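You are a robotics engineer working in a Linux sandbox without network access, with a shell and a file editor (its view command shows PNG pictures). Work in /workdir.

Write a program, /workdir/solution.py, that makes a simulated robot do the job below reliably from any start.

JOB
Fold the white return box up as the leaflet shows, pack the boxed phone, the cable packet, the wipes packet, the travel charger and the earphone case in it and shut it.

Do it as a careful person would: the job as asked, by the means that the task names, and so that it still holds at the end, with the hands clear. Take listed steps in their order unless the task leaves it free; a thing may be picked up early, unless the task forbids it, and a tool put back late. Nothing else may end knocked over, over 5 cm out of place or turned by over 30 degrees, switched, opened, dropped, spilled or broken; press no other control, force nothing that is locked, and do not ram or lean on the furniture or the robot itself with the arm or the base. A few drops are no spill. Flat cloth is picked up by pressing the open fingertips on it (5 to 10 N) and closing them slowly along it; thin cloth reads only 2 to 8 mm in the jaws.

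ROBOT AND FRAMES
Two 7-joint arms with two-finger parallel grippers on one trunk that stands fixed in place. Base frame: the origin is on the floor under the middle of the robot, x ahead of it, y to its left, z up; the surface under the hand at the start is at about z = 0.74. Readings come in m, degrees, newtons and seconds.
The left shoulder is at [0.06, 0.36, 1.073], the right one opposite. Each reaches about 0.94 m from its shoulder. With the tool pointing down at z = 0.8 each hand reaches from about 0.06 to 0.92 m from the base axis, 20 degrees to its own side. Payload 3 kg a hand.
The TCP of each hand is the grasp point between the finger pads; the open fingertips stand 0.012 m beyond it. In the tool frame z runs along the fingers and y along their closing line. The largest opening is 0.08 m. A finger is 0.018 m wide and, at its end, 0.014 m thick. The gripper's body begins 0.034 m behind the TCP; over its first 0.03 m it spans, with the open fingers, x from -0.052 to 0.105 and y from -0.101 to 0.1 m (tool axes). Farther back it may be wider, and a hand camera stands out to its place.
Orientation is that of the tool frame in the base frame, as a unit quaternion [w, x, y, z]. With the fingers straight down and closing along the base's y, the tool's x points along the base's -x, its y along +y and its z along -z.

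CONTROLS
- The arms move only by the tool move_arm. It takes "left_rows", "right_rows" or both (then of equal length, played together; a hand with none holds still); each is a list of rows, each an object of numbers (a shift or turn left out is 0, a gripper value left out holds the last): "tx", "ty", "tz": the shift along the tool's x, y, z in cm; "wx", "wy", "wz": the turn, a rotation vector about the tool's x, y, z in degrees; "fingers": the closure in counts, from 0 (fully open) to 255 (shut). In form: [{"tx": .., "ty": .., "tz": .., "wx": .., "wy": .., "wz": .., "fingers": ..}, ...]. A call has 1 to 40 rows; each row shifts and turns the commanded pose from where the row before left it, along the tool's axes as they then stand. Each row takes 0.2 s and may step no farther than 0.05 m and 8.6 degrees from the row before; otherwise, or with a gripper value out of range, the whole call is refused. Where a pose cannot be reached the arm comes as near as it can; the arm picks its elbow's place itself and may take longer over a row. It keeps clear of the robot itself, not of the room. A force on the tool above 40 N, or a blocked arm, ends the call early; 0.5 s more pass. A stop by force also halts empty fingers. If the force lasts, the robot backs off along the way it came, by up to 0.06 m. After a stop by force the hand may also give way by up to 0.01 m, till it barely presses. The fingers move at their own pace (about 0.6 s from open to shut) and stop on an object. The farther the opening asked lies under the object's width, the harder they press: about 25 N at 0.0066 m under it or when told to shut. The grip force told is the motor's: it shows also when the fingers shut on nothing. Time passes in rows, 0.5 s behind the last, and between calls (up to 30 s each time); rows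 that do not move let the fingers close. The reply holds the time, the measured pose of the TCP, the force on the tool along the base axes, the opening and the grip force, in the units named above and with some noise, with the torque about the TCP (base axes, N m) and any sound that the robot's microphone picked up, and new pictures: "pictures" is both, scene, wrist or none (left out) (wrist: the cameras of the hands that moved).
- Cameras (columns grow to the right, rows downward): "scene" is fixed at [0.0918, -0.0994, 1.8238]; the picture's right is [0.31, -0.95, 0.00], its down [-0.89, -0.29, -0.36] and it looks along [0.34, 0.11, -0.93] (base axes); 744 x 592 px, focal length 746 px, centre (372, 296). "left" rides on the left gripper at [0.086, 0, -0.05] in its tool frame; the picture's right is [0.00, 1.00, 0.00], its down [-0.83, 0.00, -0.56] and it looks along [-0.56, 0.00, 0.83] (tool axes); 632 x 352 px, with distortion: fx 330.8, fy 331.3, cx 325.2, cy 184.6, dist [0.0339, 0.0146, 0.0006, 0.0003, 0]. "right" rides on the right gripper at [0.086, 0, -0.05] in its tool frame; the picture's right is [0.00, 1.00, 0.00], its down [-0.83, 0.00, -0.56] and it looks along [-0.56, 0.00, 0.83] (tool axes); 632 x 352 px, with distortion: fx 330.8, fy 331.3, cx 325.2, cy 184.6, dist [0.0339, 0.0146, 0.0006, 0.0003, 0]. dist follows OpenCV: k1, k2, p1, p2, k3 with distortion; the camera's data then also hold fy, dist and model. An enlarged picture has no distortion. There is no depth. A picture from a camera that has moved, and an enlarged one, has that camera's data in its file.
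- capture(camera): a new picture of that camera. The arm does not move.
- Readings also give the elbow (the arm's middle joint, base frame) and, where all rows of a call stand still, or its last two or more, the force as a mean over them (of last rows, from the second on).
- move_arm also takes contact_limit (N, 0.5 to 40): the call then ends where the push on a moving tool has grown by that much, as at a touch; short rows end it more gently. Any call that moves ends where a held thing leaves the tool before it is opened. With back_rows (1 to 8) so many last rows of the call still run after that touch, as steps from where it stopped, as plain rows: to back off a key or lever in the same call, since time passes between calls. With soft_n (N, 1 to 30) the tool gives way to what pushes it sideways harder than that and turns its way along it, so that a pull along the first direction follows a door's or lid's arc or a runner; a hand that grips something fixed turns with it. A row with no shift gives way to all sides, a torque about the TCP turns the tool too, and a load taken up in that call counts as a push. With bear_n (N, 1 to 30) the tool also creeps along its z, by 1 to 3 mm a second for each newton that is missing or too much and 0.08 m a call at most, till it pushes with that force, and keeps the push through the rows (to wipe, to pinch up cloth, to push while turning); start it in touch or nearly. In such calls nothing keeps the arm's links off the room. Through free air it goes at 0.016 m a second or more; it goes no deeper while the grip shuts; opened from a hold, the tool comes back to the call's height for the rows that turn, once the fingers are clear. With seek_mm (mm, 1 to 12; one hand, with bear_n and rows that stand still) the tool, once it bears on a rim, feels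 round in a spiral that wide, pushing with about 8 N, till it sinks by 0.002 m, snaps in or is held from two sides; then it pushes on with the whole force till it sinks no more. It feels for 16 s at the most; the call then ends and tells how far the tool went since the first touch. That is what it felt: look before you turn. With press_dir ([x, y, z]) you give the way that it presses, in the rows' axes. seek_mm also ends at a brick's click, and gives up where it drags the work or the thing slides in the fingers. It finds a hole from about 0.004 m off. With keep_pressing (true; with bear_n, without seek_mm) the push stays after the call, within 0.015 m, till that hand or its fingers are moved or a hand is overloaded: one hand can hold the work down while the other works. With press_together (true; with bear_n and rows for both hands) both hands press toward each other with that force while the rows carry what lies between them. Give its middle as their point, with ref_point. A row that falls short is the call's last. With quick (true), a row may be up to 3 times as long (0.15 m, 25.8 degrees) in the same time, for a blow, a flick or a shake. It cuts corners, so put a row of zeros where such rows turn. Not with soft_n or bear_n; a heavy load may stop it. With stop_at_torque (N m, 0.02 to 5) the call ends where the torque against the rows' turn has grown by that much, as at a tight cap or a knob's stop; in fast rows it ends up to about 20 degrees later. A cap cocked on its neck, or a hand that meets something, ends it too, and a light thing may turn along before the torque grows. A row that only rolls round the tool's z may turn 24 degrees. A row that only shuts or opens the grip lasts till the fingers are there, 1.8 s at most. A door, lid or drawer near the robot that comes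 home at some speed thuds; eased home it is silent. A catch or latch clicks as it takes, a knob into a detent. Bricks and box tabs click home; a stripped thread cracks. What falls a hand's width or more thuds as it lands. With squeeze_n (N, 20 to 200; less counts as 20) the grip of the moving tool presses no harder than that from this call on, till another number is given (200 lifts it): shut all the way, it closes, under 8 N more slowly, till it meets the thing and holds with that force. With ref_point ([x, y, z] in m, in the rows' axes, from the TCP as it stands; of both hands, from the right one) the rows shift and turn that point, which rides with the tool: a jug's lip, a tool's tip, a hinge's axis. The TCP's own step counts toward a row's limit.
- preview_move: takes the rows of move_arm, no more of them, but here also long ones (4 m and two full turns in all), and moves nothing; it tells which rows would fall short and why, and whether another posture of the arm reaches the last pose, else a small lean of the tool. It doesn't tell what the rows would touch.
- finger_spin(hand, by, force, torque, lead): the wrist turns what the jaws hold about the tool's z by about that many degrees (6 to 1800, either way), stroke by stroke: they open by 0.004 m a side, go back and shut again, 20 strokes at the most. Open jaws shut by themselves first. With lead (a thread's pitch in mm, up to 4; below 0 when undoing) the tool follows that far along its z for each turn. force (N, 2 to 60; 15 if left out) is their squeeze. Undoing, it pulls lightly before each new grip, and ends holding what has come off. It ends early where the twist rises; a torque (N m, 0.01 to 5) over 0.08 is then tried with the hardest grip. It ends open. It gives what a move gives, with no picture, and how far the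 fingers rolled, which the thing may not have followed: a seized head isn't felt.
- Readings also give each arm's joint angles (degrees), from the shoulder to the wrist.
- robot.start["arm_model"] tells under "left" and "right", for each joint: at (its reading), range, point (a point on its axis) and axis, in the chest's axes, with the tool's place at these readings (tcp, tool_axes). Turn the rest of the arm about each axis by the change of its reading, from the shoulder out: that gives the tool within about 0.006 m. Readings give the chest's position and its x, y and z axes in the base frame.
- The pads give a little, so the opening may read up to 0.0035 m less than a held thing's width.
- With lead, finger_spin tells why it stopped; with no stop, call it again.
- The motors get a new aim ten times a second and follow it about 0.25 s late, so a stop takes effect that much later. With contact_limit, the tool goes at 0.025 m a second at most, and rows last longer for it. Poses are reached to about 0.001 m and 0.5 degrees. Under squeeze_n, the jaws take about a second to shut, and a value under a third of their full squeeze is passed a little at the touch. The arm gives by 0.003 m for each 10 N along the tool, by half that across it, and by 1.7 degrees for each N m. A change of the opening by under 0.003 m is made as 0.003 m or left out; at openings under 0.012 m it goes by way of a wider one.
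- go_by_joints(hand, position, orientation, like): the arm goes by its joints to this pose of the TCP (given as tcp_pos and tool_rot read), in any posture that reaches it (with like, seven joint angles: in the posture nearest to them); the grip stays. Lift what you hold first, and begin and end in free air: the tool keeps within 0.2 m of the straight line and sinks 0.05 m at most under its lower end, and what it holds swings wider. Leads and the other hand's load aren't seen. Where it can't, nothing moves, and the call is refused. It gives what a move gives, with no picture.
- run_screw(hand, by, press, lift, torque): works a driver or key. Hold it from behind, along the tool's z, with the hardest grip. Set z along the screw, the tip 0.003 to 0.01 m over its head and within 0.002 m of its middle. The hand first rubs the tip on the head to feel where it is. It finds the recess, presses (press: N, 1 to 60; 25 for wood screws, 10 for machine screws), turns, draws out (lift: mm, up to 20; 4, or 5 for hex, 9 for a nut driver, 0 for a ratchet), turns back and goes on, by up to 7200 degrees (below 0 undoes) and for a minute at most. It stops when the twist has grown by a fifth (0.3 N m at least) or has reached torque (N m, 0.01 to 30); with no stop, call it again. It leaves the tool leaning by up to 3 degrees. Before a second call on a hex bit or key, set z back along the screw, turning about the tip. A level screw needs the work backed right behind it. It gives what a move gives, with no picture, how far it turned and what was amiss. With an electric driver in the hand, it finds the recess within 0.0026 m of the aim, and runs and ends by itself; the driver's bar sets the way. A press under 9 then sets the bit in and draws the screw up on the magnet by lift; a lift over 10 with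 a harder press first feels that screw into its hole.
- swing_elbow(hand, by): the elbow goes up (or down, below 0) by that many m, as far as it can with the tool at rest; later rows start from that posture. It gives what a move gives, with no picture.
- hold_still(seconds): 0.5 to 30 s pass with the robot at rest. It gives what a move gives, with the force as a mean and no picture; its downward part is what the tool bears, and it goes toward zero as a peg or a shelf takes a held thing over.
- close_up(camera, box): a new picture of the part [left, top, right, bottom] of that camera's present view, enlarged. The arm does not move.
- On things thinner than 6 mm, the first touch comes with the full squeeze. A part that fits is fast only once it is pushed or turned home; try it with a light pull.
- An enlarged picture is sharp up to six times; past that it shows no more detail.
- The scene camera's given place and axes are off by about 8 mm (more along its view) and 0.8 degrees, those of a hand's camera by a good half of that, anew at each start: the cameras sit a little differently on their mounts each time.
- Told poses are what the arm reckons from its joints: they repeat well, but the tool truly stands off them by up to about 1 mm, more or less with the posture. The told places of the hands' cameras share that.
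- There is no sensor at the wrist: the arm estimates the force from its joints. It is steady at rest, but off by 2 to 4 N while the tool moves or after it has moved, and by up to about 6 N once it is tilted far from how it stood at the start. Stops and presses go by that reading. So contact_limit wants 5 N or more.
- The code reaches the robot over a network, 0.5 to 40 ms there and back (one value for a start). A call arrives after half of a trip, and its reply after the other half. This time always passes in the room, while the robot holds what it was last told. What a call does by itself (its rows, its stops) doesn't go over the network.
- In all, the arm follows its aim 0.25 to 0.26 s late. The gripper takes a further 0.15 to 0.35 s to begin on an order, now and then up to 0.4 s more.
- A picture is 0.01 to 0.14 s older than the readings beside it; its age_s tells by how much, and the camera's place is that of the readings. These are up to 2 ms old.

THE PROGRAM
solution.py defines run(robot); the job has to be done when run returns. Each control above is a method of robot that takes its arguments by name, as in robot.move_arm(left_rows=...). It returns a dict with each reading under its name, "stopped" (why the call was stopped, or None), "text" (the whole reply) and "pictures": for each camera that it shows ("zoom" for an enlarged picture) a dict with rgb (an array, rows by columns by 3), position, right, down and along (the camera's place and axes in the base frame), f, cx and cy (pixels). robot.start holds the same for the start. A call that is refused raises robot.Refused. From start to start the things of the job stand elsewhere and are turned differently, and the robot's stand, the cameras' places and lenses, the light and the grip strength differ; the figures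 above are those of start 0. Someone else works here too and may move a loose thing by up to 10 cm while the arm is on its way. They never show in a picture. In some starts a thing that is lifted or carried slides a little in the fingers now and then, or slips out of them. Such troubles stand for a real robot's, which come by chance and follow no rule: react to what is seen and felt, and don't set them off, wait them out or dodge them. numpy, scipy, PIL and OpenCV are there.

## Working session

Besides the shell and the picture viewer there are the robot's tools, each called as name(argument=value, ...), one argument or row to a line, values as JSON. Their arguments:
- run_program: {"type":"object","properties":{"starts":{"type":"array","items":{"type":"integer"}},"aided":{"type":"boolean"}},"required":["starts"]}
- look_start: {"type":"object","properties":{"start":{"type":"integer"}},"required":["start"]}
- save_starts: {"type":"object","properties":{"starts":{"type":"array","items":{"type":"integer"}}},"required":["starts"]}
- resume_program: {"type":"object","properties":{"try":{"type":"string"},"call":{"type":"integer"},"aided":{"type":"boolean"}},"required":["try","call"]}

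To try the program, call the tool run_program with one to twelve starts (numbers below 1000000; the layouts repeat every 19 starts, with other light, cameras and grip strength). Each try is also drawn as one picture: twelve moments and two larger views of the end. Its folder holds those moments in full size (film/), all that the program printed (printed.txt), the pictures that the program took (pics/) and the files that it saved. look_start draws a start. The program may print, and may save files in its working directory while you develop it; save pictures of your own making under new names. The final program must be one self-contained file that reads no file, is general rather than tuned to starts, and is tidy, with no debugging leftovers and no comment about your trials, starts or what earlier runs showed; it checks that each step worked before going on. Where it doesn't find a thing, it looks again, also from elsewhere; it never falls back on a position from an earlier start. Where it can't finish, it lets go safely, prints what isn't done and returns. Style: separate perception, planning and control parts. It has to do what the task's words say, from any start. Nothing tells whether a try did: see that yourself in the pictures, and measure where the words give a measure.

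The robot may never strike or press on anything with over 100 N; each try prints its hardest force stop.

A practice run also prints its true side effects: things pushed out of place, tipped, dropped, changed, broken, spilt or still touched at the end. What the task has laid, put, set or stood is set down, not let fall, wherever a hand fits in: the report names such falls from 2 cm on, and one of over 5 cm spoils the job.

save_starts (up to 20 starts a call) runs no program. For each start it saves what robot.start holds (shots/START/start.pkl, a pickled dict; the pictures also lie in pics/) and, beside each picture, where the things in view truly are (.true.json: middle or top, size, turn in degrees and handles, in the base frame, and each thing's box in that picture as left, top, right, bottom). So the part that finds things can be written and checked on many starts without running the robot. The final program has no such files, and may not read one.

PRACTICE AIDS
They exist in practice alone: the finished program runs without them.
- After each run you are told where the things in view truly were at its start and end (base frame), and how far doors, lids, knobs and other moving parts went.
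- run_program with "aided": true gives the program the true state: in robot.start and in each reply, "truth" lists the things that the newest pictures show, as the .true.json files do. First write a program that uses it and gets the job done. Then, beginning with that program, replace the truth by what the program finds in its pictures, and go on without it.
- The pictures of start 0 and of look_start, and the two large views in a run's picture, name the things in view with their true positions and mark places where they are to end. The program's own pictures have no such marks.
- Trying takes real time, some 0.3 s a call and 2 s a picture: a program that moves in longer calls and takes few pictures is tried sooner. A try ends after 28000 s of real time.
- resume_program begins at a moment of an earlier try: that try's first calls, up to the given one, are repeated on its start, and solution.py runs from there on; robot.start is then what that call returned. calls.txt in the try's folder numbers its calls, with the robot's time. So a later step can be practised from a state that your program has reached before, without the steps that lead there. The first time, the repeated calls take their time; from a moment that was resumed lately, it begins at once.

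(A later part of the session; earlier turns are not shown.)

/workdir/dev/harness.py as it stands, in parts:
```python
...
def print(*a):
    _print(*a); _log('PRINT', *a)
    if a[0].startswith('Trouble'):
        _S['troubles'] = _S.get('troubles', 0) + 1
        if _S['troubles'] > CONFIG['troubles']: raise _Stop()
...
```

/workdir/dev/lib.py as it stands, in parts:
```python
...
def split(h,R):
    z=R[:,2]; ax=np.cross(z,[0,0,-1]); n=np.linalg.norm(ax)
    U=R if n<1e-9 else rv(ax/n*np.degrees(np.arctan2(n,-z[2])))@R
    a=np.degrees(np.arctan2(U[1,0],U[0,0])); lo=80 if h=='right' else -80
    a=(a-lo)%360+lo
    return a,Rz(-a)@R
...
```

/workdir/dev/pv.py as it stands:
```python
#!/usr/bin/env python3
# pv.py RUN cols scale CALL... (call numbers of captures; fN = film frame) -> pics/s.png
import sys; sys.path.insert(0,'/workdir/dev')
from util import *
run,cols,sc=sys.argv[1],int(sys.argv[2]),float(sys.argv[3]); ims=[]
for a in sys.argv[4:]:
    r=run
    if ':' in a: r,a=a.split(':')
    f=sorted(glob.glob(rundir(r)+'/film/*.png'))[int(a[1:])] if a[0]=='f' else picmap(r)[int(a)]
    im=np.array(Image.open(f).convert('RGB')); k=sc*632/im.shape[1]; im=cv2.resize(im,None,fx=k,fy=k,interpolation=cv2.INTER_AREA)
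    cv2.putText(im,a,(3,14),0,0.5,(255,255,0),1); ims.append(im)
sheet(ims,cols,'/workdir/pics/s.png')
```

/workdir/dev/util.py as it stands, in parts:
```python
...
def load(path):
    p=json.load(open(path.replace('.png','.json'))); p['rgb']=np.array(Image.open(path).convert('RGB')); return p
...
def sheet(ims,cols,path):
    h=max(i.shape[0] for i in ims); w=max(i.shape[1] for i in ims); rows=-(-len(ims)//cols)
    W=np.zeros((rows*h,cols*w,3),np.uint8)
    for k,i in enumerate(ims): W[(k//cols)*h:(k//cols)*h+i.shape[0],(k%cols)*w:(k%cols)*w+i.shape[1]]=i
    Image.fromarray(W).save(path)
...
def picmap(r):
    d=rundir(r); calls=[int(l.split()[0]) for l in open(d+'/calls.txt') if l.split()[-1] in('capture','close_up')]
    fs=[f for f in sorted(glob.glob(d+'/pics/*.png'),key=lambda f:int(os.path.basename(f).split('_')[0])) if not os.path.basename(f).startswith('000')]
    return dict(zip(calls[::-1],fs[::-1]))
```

View /workdir/pics/s.png

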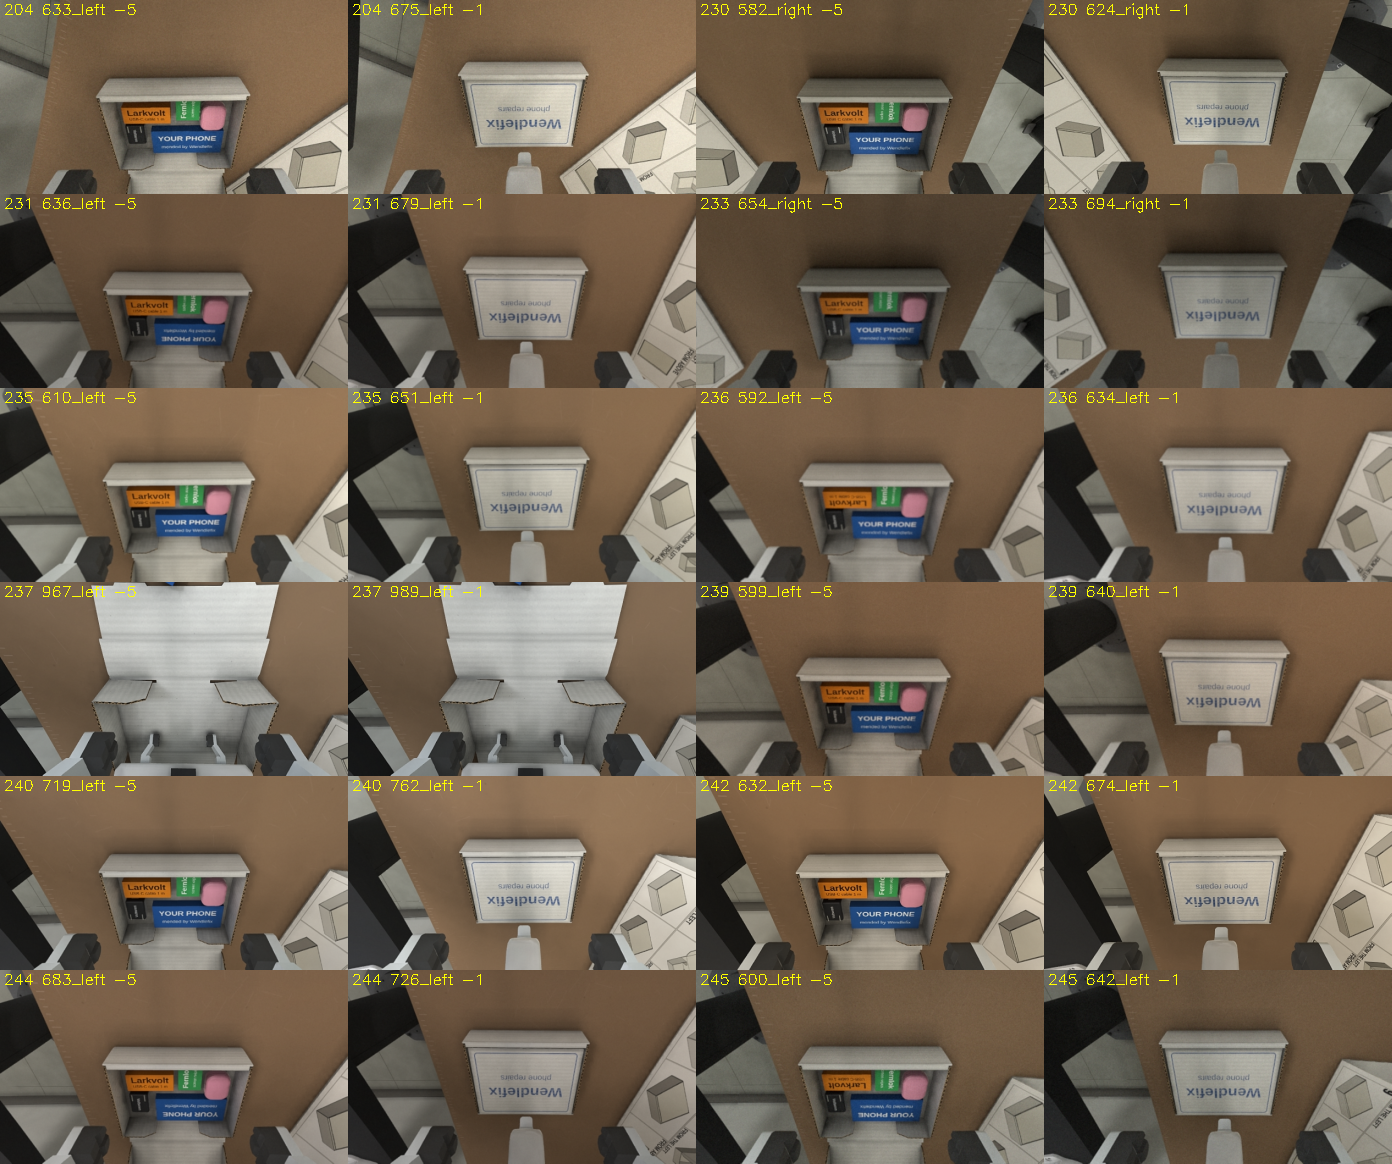

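```bash
cd /workdir; sed -n 512,556p runs/079_start204/calls.txt | cut -c1-260; ls runs/079_start204/pics | sed -n '/^5[0-6]/p'; ls runs/079_start204/film
```

```text
512 773.9 s move_arm
513 778.0 s move_arm
514 779.4 s move_arm
515 781.1 s move_arm
516 781.1 s capture
517 782.7 s move_arm
518 784.6 s go_by_joints
519 785.8 s move_arm
520 787.5 s go_by_joints
521 789.1 s go_by_joints
522 790.9 s go_by_joints
523 791.7 s move_arm
524 791.7 s capture
525 792.9 s move_arm
526 794.3 s move_arm
527 795.6 s move_arm
528 796.6 s hold_still
529 800.6 s move_arm
530 800.6 s capture
531 800.7 s capture
532 806.2 s move_arm
533 807.3 s move_arm
534 811.5 s move_arm
535 812.3 s move_arm
536 813.8 s move_arm
537 814.9 s move_arm
538 816.1 s move_arm
539 817.2 s move_arm
540 817.9 s move_arm
541 819.3 s move_arm
542 820.1 s go_by_joints
543 820.8 s move_arm
544 820.9 s capture
545 822.0 s move_arm
546 823.5 s move_arm
547 825.1 s move_arm
548 826.2 s hold_still
549 830.3 s move_arm
550 830.3 s capture
551 830.4 s capture
552 835.9 s move_arm
553 839.0 s move_arm
554 840.8 s move_arm
555 842.7 s move_arm
556 842.7 s capture
503_right.json
503_right.png
509_left.json
509_left.png
510_right.json
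510_right.png
515_right.json
515_right.png
522_right.json
522_right.png
529_left.json
529_left.png
530_right.json
530_right.png
535_right.json
535_right.png
542_right.json
542_right.png
549_right.json
549_right.png
556_right.json
556_right.png
563_left.json
563_left.png
564_right.json
564_right.png
569_right.json
569_right.png
00_0s.png
01_36s.png
02_73s.png
03_109s.png
04_152s.png
05_215s.png
06_336s.png
07_470s.png
08_616s.png
09_725s.png
10_852s.png
11_960s.png
```

```bash
cd /workdir; cat dev/src/0_head.py dev/src/1_models.py; cat dev/harness.py
```

```text
"""Fold the white return box as its leaflet shows, pack five things in it and shut it.

Lengths are in metres and angles in degrees. The box frame has its origin on the table under the
middle of the box's floor, x across the box, y toward the lid and z up.
"""
import itertools
from collections import namedtuple
from functools import partial

import cv2
import numpy as np
from scipy.optimize import least_squares
from scipy.spatial.transform import Rotation

# ======================================================================================
# Geometry
# ======================================================================================

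MM = 0.001
X, Y, UP = np.eye(3)
TABLE_Z = 0.74
HANDS = ('left', 'right')
SIDE = {'left': 1, 'right': -1}
OTHER = {'left': 'right', 'right': 'left'}


class Failed(Exception):
    """A step did not work."""


def vec(*values):
    return np.array(values, float)


def unit(v):
    return np.asarray(v, float) / np.linalg.norm(v)


def cos_sin(angle):
    return np.cos(np.radians(angle)), np.sin(np.radians(angle))


def wrap(angle, period=360):
    return (angle + period / 2) % period - period / 2


def ramp(value, low, high):
    """0 up to `low`, 1 from `high` on, and linear between."""
    return float(np.clip((value - low) / (high - low), 0, 1))


def turn(axis, angle):
    """Matrix of a turn about a unit axis."""
    x, y, z = axis
    k = np.array([[0, -z, y], [z, 0, -x], [-y, x, 0]])
    c, s = cos_sin(angle)
    return np.eye(3) + s * k + (1 - c) * k @ k


def from_rotvec(v):
    return Rotation.from_rotvec(np.radians(v)).as_matrix()


def to_rotvec(matrix):
    return np.degrees(Rotation.from_matrix(matrix).as_rotvec())


def edge_normals(polygon):
    """Outward unit normals of the edges of a convex polygon, each from a corner to the next."""
    along = np.roll(polygon, -1, 0) - polygon
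    normals = np.column_stack([along[:, 1], -along[:, 0]]) / np.linalg.norm(along, axis=1)[:, None]
    return normals * np.sign(((polygon - polygon.mean(0)) * normals).sum(1))[:, None]


def outside(points, polygon):
    """About how far points lie outside a convex polygon in the xy plane; below 0 inside."""
    normals = edge_normals(polygon[:, :2])
    return (points[..., :2] @ normals.T - (polygon[:, :2] * normals).sum(1)).max(-1)


def polygon_gap(a, b):
    """About how far two convex polygons in the xy plane lie apart; below 0 where they overlap."""
    def one_way(p, q):
        normals = edge_normals(p[:, :2])
        return ((q[:, :2] @ normals.T).min(0) - (p[:, :2] * normals).sum(1)).max()
    return max(one_way(a, b), one_way(b, a))


def rectangle(x0, x1, y0, y1):
    return np.array([[x0, y0, 0], [x1, y0, 0], [x1, y1, 0], [x0, y1, 0]], float)


class Frame(namedtuple('Frame', 'x y yaw')):
    """A place and heading on the table."""

    @property
    def origin(self):
        return vec(self.x, self.y, TABLE_Z)

    @property
    def axes(self):
        return turn(UP, self.yaw)

    def to_base(self, points):
        return np.asarray(points) @ self.axes.T + self.origin

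    def from_base(self, points):
        return (np.asarray(points) - self.origin) @ self.axes


# ======================================================================================
# Models: the box and the things to pack
# ======================================================================================

BOARD = 3 * MM
Panel = namedtuple('Panel', 'parent hinge out outline')


def blank_panels():
    """The panels of the flat blank. Each folds up about a hinge that lies across its `out`."""
    def panel(parent, hinge, out, outline):
        return Panel(parent, vec(*hinge, 1.5) * MM, out, np.array(outline, float) * MM)

    def strip(parent, y0, y1, w0, w1):
        return panel(parent, (0, y0), Y * np.sign(y1 - y0), [(-w0, y0), (w0, y0), (w1, y1), (-w1, y1)])

    panels = {'floor': strip(None, -81.5, 81.5, 101.5, 101.5),
              'front': strip('floor', -81.5, -134.5, 103.5, 103.5),
              'top': strip('front', -134.5, -141, 99.5, 99.5),
              'inner': strip('top', -141, -192.5, 99, 96),
              'back': strip('floor', 81.5, 134.5, 102, 102),
              'lid': strip('back', 134.5, 288, 98, 98),
              'flap': strip('lid', 288, 332.5, 92.5, 80.5)}
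    side = np.array([(101.5, -79), (154.5, -79), (154.5, 79), (101.5, 79)])
    ear = np.array([(105.5, 78), (153, 78), (153, 118), (143, 138), (105.5, 138)])
    wing = np.array([(97, 141), (106, 142.5), (114, 148), (122, 155.5), (132, 170.5), (142.5, 189),
                     (142.5, 263.5), (97, 281)])
    for k in (1, -1):
        panels['side', k] = panel('floor', (k * 101.5, 0), k * X, side * (k, 1))
        panels['wing', k] = panel('lid', (k * 97, 0), k * X, wing * (k, 1))
        for end in (1, -1):
            panels['ear', k, end] = panel(('side', k), (0, end * 78), end * Y, ear * (k, end))
    return panels


def rim_samples(panels, spacing=5 * MM):
    """Points along the panels' cut edges and hinges: panel, place, outward way, and the hinge if on one."""
    samples = {}
    for name, panel in panels.items():
        points, normals, hinges = [], [], []
        meeting = [n for n, p in panels.items() if p.parent == name] + ([name] if panel.parent else [])
        corners = panel.outline
        for a, b, normal in zip(corners, np.roll(corners, -1, 0), edge_normals(corners)):
            count = max(1, int(np.linalg.norm(b - a) / spacing))
            on = [n for n in meeting if all(abs((vec(*c, 0) - panels[n].hinge) @ panels[n].out) < 2 * MM
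                                            for c in (a, b))]
            for share in (np.arange(count) + 0.5) / count:
                point = a + (b - a) * share
                on_tab = name == 'inner' and normal[1] < -0.9 and 0.039 < abs(point[0]) < 0.073
                points.append((*(point + normal * 3 * MM * on_tab), BOARD / 2))
                normals.append((*normal, 0))
                hinges.append(on[0] if on else None)
        samples[name] = np.array(points), np.array(normals), hinges
    return samples


PANELS = blank_panels()
RIMS = rim_samples(PANELS)


def family(*names):
    """These panels and all that hang on them."""
    found = set(names)
    for name, panel in PANELS.items():
        if panel.parent in found:
            found.add(name)
    return found


class Box(namedtuple('Box', 'frame folds')):
    """The box's place and its fold angles by panel; 'tip' is how far the tray rears up about its back hinge."""

    def fold(self, name):
        return self.folds.get(name, 0.0)

    def moved(self, frame):
        return Box(frame, self.folds)

    def folded(self, folds):
        return Box(self.frame, {**self.folds, **folds})

    def placements(self):
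        """For each panel the turn and shift that take it from the flat blank to the base frame."""
        placed = {}
        for name, panel in PANELS.items():
            if panel.parent is None:
                axes, origin = self.frame.axes, self.frame.origin
                hinge, bend = PANELS['back'].hinge, turn(X, -self.fold('tip'))
            else:
                axes, origin = placed[panel.parent]
                angle = self.fold(name) + (self.fold('tip') if name == 'back' else 0)
                hinge, bend = panel.hinge, turn(np.cross(panel.out, UP), angle)
            placed[name] = axes @ bend, origin + axes @ (hinge - bend @ hinge)
        return placed

    def points(self, panels=PANELS):
        """Points on these panels and along their rims, in the base frame."""
        placed = self.placements()
        rims = {name: RIMS[name][0] for name in panels}
        return np.concatenate([np.vstack([rim, *np.linspace(rim[::3], rim.mean(0), 4)[1:3]]) @ placed[name][0].T
                               + placed[name][1] for name, rim in rims.items()])


class Thing(namedtuple('Thing', 'size corner edge tests')):
    """A block with rounded corners and edges, and tests for its warmth, green and light against the table's."""

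    def footprint(self, frame, margin=0.0):
        length, width = self.size[:2] / 2 + margin
        return frame.to_base(rectangle(-length, length, -width, width))

    def points(self, frame):
        """Points along the rim of its top, in the base frame."""
        corners = self.footprint(frame) + UP * self.size[2]
        return np.linspace(corners, np.roll(corners, 1, 0), 16).reshape(-1, 3)

    def core(self):
        """Points round its middle whose hull, grown by the edge radius, is its shape."""
        arc = np.column_stack([*cos_sin(np.linspace(0, 90, 5)), np.zeros(5)]) * (self.corner - self.edge)
        octant = arc + self.size / 2 - vec(self.corner, self.corner, self.edge)
        return np.concatenate([octant * k for k in itertools.product((-1, 1), repeat=3)])


def black(limit, warmest=1):
    """A test for black; the lower the limits, the less shadow passes it."""
    return lambda warm, green, light: ((light + 1.5 * warm < limit) & (light < 0) & (warm > -0.9) & (warm < warmest)
                                       & (np.abs(green) < 0.25))


THINGS = {
    'wipes packet': Thing(vec(55, 40, 18) * MM, MM, MM, [lambda warm, green, light: (green > 0.28) & (warm < 0)]),
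    'earphone case': Thing(vec(54, 42, 22) * MM, 13 * MM, 5 * MM,
                           [lambda warm, green, light: (green < -0.15) & (warm > -0.65) & (light > -0.8)]),
    'travel charger': Thing(vec(46, 34, 22) * MM, 2 * MM, 2 * MM,
                            [black(-0.7), black(-0.9), black(-1.2), black(-0.7, -0.48)]),
    'cable packet': Thing(vec(80, 34, 20) * MM, MM, MM, [lambda warm, green, light: (warm > 0.5) & (green > 0.05)]),
    'boxed phone': Thing(vec(132, 58, 17) * MM, MM, MM,
                         [lambda warm, green, light: (warm < -0.8) & (np.abs(green) < 0.3)])}
BOARD_WARMTH = -0.44
LEAFLET_WIDTH, LEAFLET_HEIGHT, LEAFLET_DEPTH = 0.42, 0.27, 0.125


class Room(namedtuple('Room', 'near right left leaflet')):
    """The bare table's near, right and left bounds (a wall stands on the right) and the leaflet's foot."""

    def inset(self, points):
        """How far points lie within the bare table."""
        return np.min([points[..., 0] - self.near, points[..., 1] - self.right, self.left - points[..., 1]], 0)

    def bears(self, place):
        """Whether a thing may lie there."""
        return self.inset(place) > -0.02 and self.leaflet_gap(place) > 0

    def leaflet_gap(self, points):
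        """About how far points lie from the leaflet, which stands like a tent."""
        x, y, z = np.moveaxis(self.leaflet.from_base(points), -1, 0)
        slope = (np.abs(x - LEAFLET_DEPTH) - LEAFLET_DEPTH) * LEAFLET_HEIGHT + z * LEAFLET_DEPTH
        gaps = np.array([slope / np.hypot(LEAFLET_HEIGHT, LEAFLET_DEPTH), np.abs(y) - LEAFLET_WIDTH / 2])
        beside = np.where(gaps.min(0) > 0, np.hypot(*gaps), gaps.max(0))
        return np.maximum(beside, z - LEAFLET_HEIGHT)


# ================= development harness (not part of the final program) =================
import pickle, traceback, time, base64, zlib
_L = open('log.txt', 'w'); _C = open('moves.txt', 'w'); _S = {'n': 0, 'truth': {}, 'job': None, 't': 0, 'step': 0}
_LOOKS, _CHECKS = [], []
_HOLDS = {k: v for k, v in globals().items() if isinstance(v, Hold)}
def _log(*a): _L.write('%d t%.0f ' % (_S['n'], _S['t']) + ' '.join(map(str, a)) + '\n'); _L.flush()
def _where(): return '>'.join(f.name for f in traceback.extract_stack() if f.name in _NAMES and f.name not in ('go', 'run', 'move', 'attempt', 'call', 'insist', 'fold_until'))
_NAMES = {n for c in (Arms, Worker, Folder, Job, Eyes) for n in vars(c)} - {'__init__'}
_PN = {('side', 1): 'right side', ('side', -1): 'left side', 'front': 'front wall', 'top': 'wall top', 'inner': 'inner wall', 'back': 'back wall', 'lid': 'lid', 'flap': 'lid flap', ('wing', 1): 'right lid wing', ('wing', -1): 'left lid wing'}
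for _k, _a in ((1, 'right'), (-1, 'left')):
    for _e, _b in ((1, 'back'), (-1, 'front')): _PN['ear', _k, _e] = _a + ' ' + _b + ' ear'
def _short(n): return n if isinstance(n, str) else n[0] + ''.join('+' if k > 0 else '-' for k in n[1:])
def _true_fold(n):
    t = _S['truth'].get('white return box ' + _PN[n]); return t.get('now') if t else None
def _f(v, k=1, d=0): return '[' + ' '.join('%.*f' % (d, x * k) for x in v) + ']'
class _Proxy:
    def __init__(s, robot): s.robot, s.start, s.Refused = robot, robot.start, robot.Refused; s.take(robot.start)
    def take(s, r):
        _S['t'] = r.get('t', _S['t'])
        for t in r.get('truth') or []: _S['truth'][t['name']] = dict(t, n=_S['n'])
    def __getattr__(s, name):
        def f(**k):
            _S['n'] += 1
            try: r = getattr(s.robot, name)(**k)
            except s.Refused as e: _log('REFUSED', name, _where(), e); raise
            s.take(r); j = _S['job']; out = []
            if name != 'capture':
                for h in HANDS:
                    if k.get(h + '_rows') or k.get('hand') == h or name == 'hold_still':
                        p, F = np.array(r[h + '_tcp_pos']), np.array(r[h + '_ft_force'])
                        if j.box: p, F = j.box.frame.from_base(p), F @ j.box.frame.axes
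                        out.append('%s %s F%s w%.1f q%s' % (h[0], _f(p, 1000, 1), _f(F), r[h + '_gripper_width'] * 1000, _f(r[h + '_joint angles'])))
                    elif j.held and h == j.holder(j.held):
                        out.append('H%s T%s' % (_f(np.array(r[h + '_ft_force']) @ j.box.frame.axes), _f(np.array(r[h + '_ft_torque']) @ j.box.frame.axes, 1, 1)))
            heard = [l for l in r['text'].split('\n') if 'heard' in l or 'reach' in l or 'meet' in l]
            _C.write('%d t%.1f %s %s %s %s %s\n' % (_S['n'], _S['t'], name, _where(), ' | '.join(out), r['stopped'] or '', ' '.join(heard)[:200])); _C.flush()
            if r['stopped'] and 'contact_limit' not in k or heard: _log('!', _where(), r['stopped'] or '', ' '.join(heard)[:200])
            return r
        return f
def _state(j):
    return dict(n=_S['n'], step=_S['step'], mounts=j.eyes.mounts.copy(), table=j.eyes.table.copy(), room=j.room and (*j.room[:3], tuple(j.room.leaflet)),
                box=j.box and (tuple(j.box.frame), dict(j.box.folds)), held=[k for k, v in _HOLDS.items() if v is j.held], things={k: tuple(v) for k, v in j.things.items()},
                packed=list(j.packed), fallen=dict(j.fallen), aims={h: tuple(v) for h, v in j.arms.aims.items()}, expected=dict(j.expected), clicks=j.arms.clicks, truth=dict(_S['truth']))
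def _restore(j, s):
    _S.update(n=s['n'], step=s['step'], truth={**s['truth'], **_S['truth']}); j.eyes.mounts.update(s['mounts']); j.eyes.table = s['table']
    if s['room']: j.room = Room(*s['room'][:3], Frame(*s['room'][3])); j.planner = Planner(j.room); j.eyes.table_edge = j.room.near
    if s['box']: j.box = Box(Frame(*s['box'][0]), s['box'][1])
    j.held = _HOLDS[s['held'][0]] if s['held'] else None; j.things = {k: Frame(*v) for k, v in s['things'].items()}; j.packed = s['packed']; j.fallen = s.get('fallen', {})
    j.arms.aims = {h: Pose(*v) for h, v in s['aims'].items()}; j.expected = s.get('expected', {}); j.arms.clicks = s['clicks']
def _check(label):
    _CHECKS.append(dict(_state(_S['job']), label=label)); pickle.dump(_CHECKS, open('checks.pkl', 'wb'))
def _wrap(owner, name):
    def deco(fn):
        real = owner[name] if isinstance(owner, dict) else getattr(owner, name)
        new = lambda *a, **k: fn(real, *a, **k)
        owner.__setitem__(name, new) if isinstance(owner, dict) else setattr(owner, name, new)
    return deco
@_wrap(Eyes, 'view')
def _(real, s, hand):
    v = real(s, hand); v.n = _S['n']; return v
def _views(vs): return [(v.n, v.camera, _S['job'].eyes.mounts[v.camera].copy(), _S['job'].eyes.table.get(v.camera), zlib.compress(v.usable.tobytes())) for v in vs]
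def _dump(rec): _LOOKS.append(dict(rec, n=_S['n'], truth=dict(_S['truth']))); pickle.dump(_LOOKS, open('looks.pkl', 'wb'))
def _box_error(b):
    t = _S['truth'].get('white return box')
    a, c = b.placements()['floor']
    return '' if not t else 'err%s %.1f' % (_f(((c + a @ vec(0, 0, .0015) - t['centre']) @ b.frame.axes)[:2], 1000, 1), wrap(b.frame.yaw - t['yaw']))
@_wrap(globals(), 'locate_box')
def _(real, views, box, ranges=(), *a, **k):
    t0 = time.process_time(); b = real(views, box, ranges, *a, **k)
    _dump(dict(kind='box', views=_views(views), box=(tuple(box.frame), box.folds), ranges=ranges, args=(a, k), found=b and (tuple(b.frame), b.folds)))
    if not b: _log('look', _where(), 'NOT FOUND'); return b
    parts = []
    for n, v in b.folds.items():
        t = _true_fold(n) if n in _PN else None
        if n in ranges or (t is not None and abs(t - v) > 4 and _S['truth']['white return box ' + _PN[n]]['n'] > _S['n'] - 2 and not (n == 'back' and b.fold('tip'))): parts.append('%s%s %.0f/%s' % ('*' * (n in ranges), _short(n), v, '?' if t is None else '%.0f' % t))
    moved = np.linalg.norm(b.frame.origin - box.frame.origin) * 1000
    if parts or moved > 2 or 'hold' not in _where(): _log('look', _where().split('>')[-2:][0] if 'hold' not in _where() else 'hold', 'moved %.0f' % moved, _box_error(b), ' '.join(parts), 'cpu %.0f' % (time.process_time() - t0))
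    return b
@_wrap(globals(), 'sight_thing')
def _(real, view, name, allowed, height=0.0, fallen=False):
    s = real(view, name, allowed, height, fallen); t = _S['truth'].get(name); w = _where()
    if 'notice' not in w: _dump(dict(kind='thing', views=_views([view]), name=name, height=height, found=s and (tuple(s.frame), *s[1:])))
    if t:
        e = s and ((s.frame.origin - t['centre'])[:2], wrap(s.frame.yaw - t['yaw'], 180))
        if '>sight>' in w or (s and s.whole > .9 and np.abs(e[0]).max() > .006):
            _log('sight', w.replace('>sight_nearby', '').split('>')[-2], name, s and 'err%s %.1f wh %.2f lv %.0f mf %.1f%s' % (_f(e[0], 1000, 1), e[1], s.whole, s.level * 1000, s.misfit * 1000, ' tilt %.0f/%s' % (np.linalg.norm(s.tilt), t['tilt']) if s.tilt.any() or t['tilt'] else ''), 'true in box', _f(_S['job'].box.frame.from_base(np.array(t['centre'])), 1000, 1), '%.1f' % wrap(t['yaw'] - _S['job'].box.frame.yaw, 180))
    return s
@_wrap(Worker, 'insist')
def _(real, s, what, action, *a, **k):
    def act():
        _check(what); action()
    return real(s, what, act, *a, **k)
@_wrap(Job, 'put')
def _(real, s, name, tr, *a, **k):
    _log('put', name, tr.grip.hand, _f(s.things[name], 1, 2), '->', _f(tr.target, 1, 2), 'lean %.0f' % np.degrees(np.arccos(-tr.grip.pose.axes[2, 2]))); return real(s, name, tr, *a, **k)
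class _Stop(BaseException): pass
_print = print
def print(*a):
    _print(*a); _log('PRINT', *a)
    if a[0].startswith('Trouble'):
        _S['troubles'] = _S.get('troubles', 0) + 1
        if _S['troubles'] > CONFIG['troubles']: raise _Stop()
@_wrap(Job, 'steps')
def _(real, j):
    _S['job'] = j; out = []
    if CONFIG['state']: _restore(j, pickle.loads(zlib.decompress(base64.b64decode(CONFIG['state']))))
    for i, (name, step) in enumerate(real(j)):
        def go(i=i, name=name, step=step):
            _S['step'] = i; _check('STEP ' + name); _log('==', name)
            try: step()
            except Failed: raise
            except Exception: _log(traceback.format_exc()); raise
            if i == 0: _log('room', _f(j.room[:3], 1, 3), _f(j.room.leaflet, 1, 3), 'box', _f(j.box.frame, 1, 3))
            if i == 1: _log('calibrated', _f(j.room[:3], 1, 3), _box_error(j.box), 'work', _f(work_frame(j.room, j.box.frame), 1, 3))
            if name.startswith(CONFIG['until']): _S['step'] = i + 1; _check('END'); raise _Stop()
        if i >= _S['step']: out.append((name, go))
    return out
_run = run
def run(robot):
    try: _run(_Proxy(robot))
    except _Stop: pass
    except Exception: _log(traceback.format_exc())
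    _log('end cpu %.0f' % time.process_time(), ' '.join('%s %.0f' % (_short(n), _true_fold(n)) for n in _PN if _true_fold(n) is not None))
```

```bash
cd /workdir; python3 dev/pv.py 079_start204 3 0.75 516 524 530 531 544 550 551 556; python3 - <<'E'
import sys,json; sys.path.insert(0,'/workdir/dev')
from util import *
m=picmap('079_start204')
for c in (516,524,530,531,544,550,551,556):
    j=json.load(open(m[c][:-4]+'.json')); print(c,m[c].split('/')[-1],[round(v,4) for v in j['position']],[round(v,3) for v in j['right']],[round(v,3) for v in j['along']])
E
```

```text
516 569_right.png [0.3341, 0.0139, 0.9017] [0.007, 1.0, 0.001] [0.565, -0.003, -0.825]
524 577_left.png [0.6267, 0.3809, 0.8967] [0.865, -0.501, 0.004] [-0.279, -0.488, -0.828]
530 583_right.png [0.3639, -0.3292, 1.2003] [0.002, 1.0, -0.0] [0.562, -0.001, -0.827]
531 584_left.png [0.3687, 0.0596, 0.8796] [0.018, 1.0, 0.004] [0.559, -0.007, -0.829]
544 598_left.png [0.6269, 0.3805, 0.8968] [0.856, -0.516, 0.002] [-0.288, -0.479, -0.829]
550 604_right.png [0.3639, -0.329, 1.2002] [0.002, 1.0, -0.0] [0.562, -0.001, -0.827]
551 605_left.png [0.3619, -0.0318, 0.8775] [-0.24, 0.971, 0.0] [0.546, 0.136, -0.827]
556 610_left.png [0.3799, -0.1209, 0.8978] [-0.479, 0.878, 0.001] [0.495, 0.271, -0.826]
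```

View /workdir/pics/s.png

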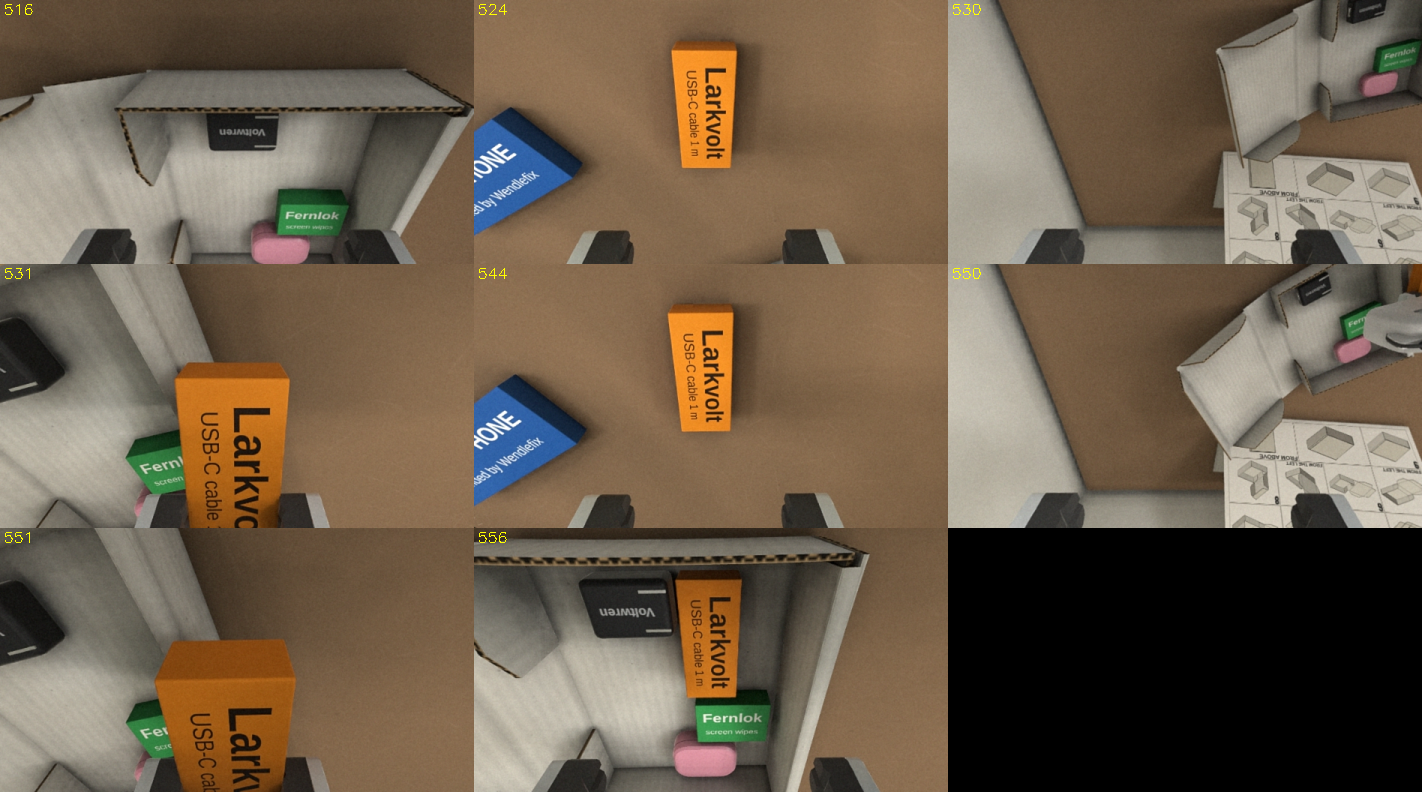

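```bash
cd /workdir; python3 - <<'E'
import sys,glob; sys.path.insert(0,'/workdir/dev')
from util import *
ims=[]
for d in sorted(glob.glob('/workdir/runs/079_start*')):
    fs=sorted(glob.glob(d+'/pics/*.png'))
    for f in fs[-30:]:
        im=np.array(Image.open(f).convert('RGB')).astype(int)
        r=im[300:350,290:360].reshape(-1,3).mean(0)
        if r[0]>2.5*r[2] and r[0]>1.4*r[1] and r[0]>100:
            im=cv2.resize(im.astype(np.uint8),None,fx=.5,fy=.5,interpolation=cv2.INTER_AREA)
            cv2.putText(im,d.split('start')[-1]+' '+f.split('/')[-1],(3,14),0,0.5,(255,255,0),1); ims.append(im)
print(len(ims)); sheet(ims,4,'/workdir/pics/s.png')
E
```

```text
7
```

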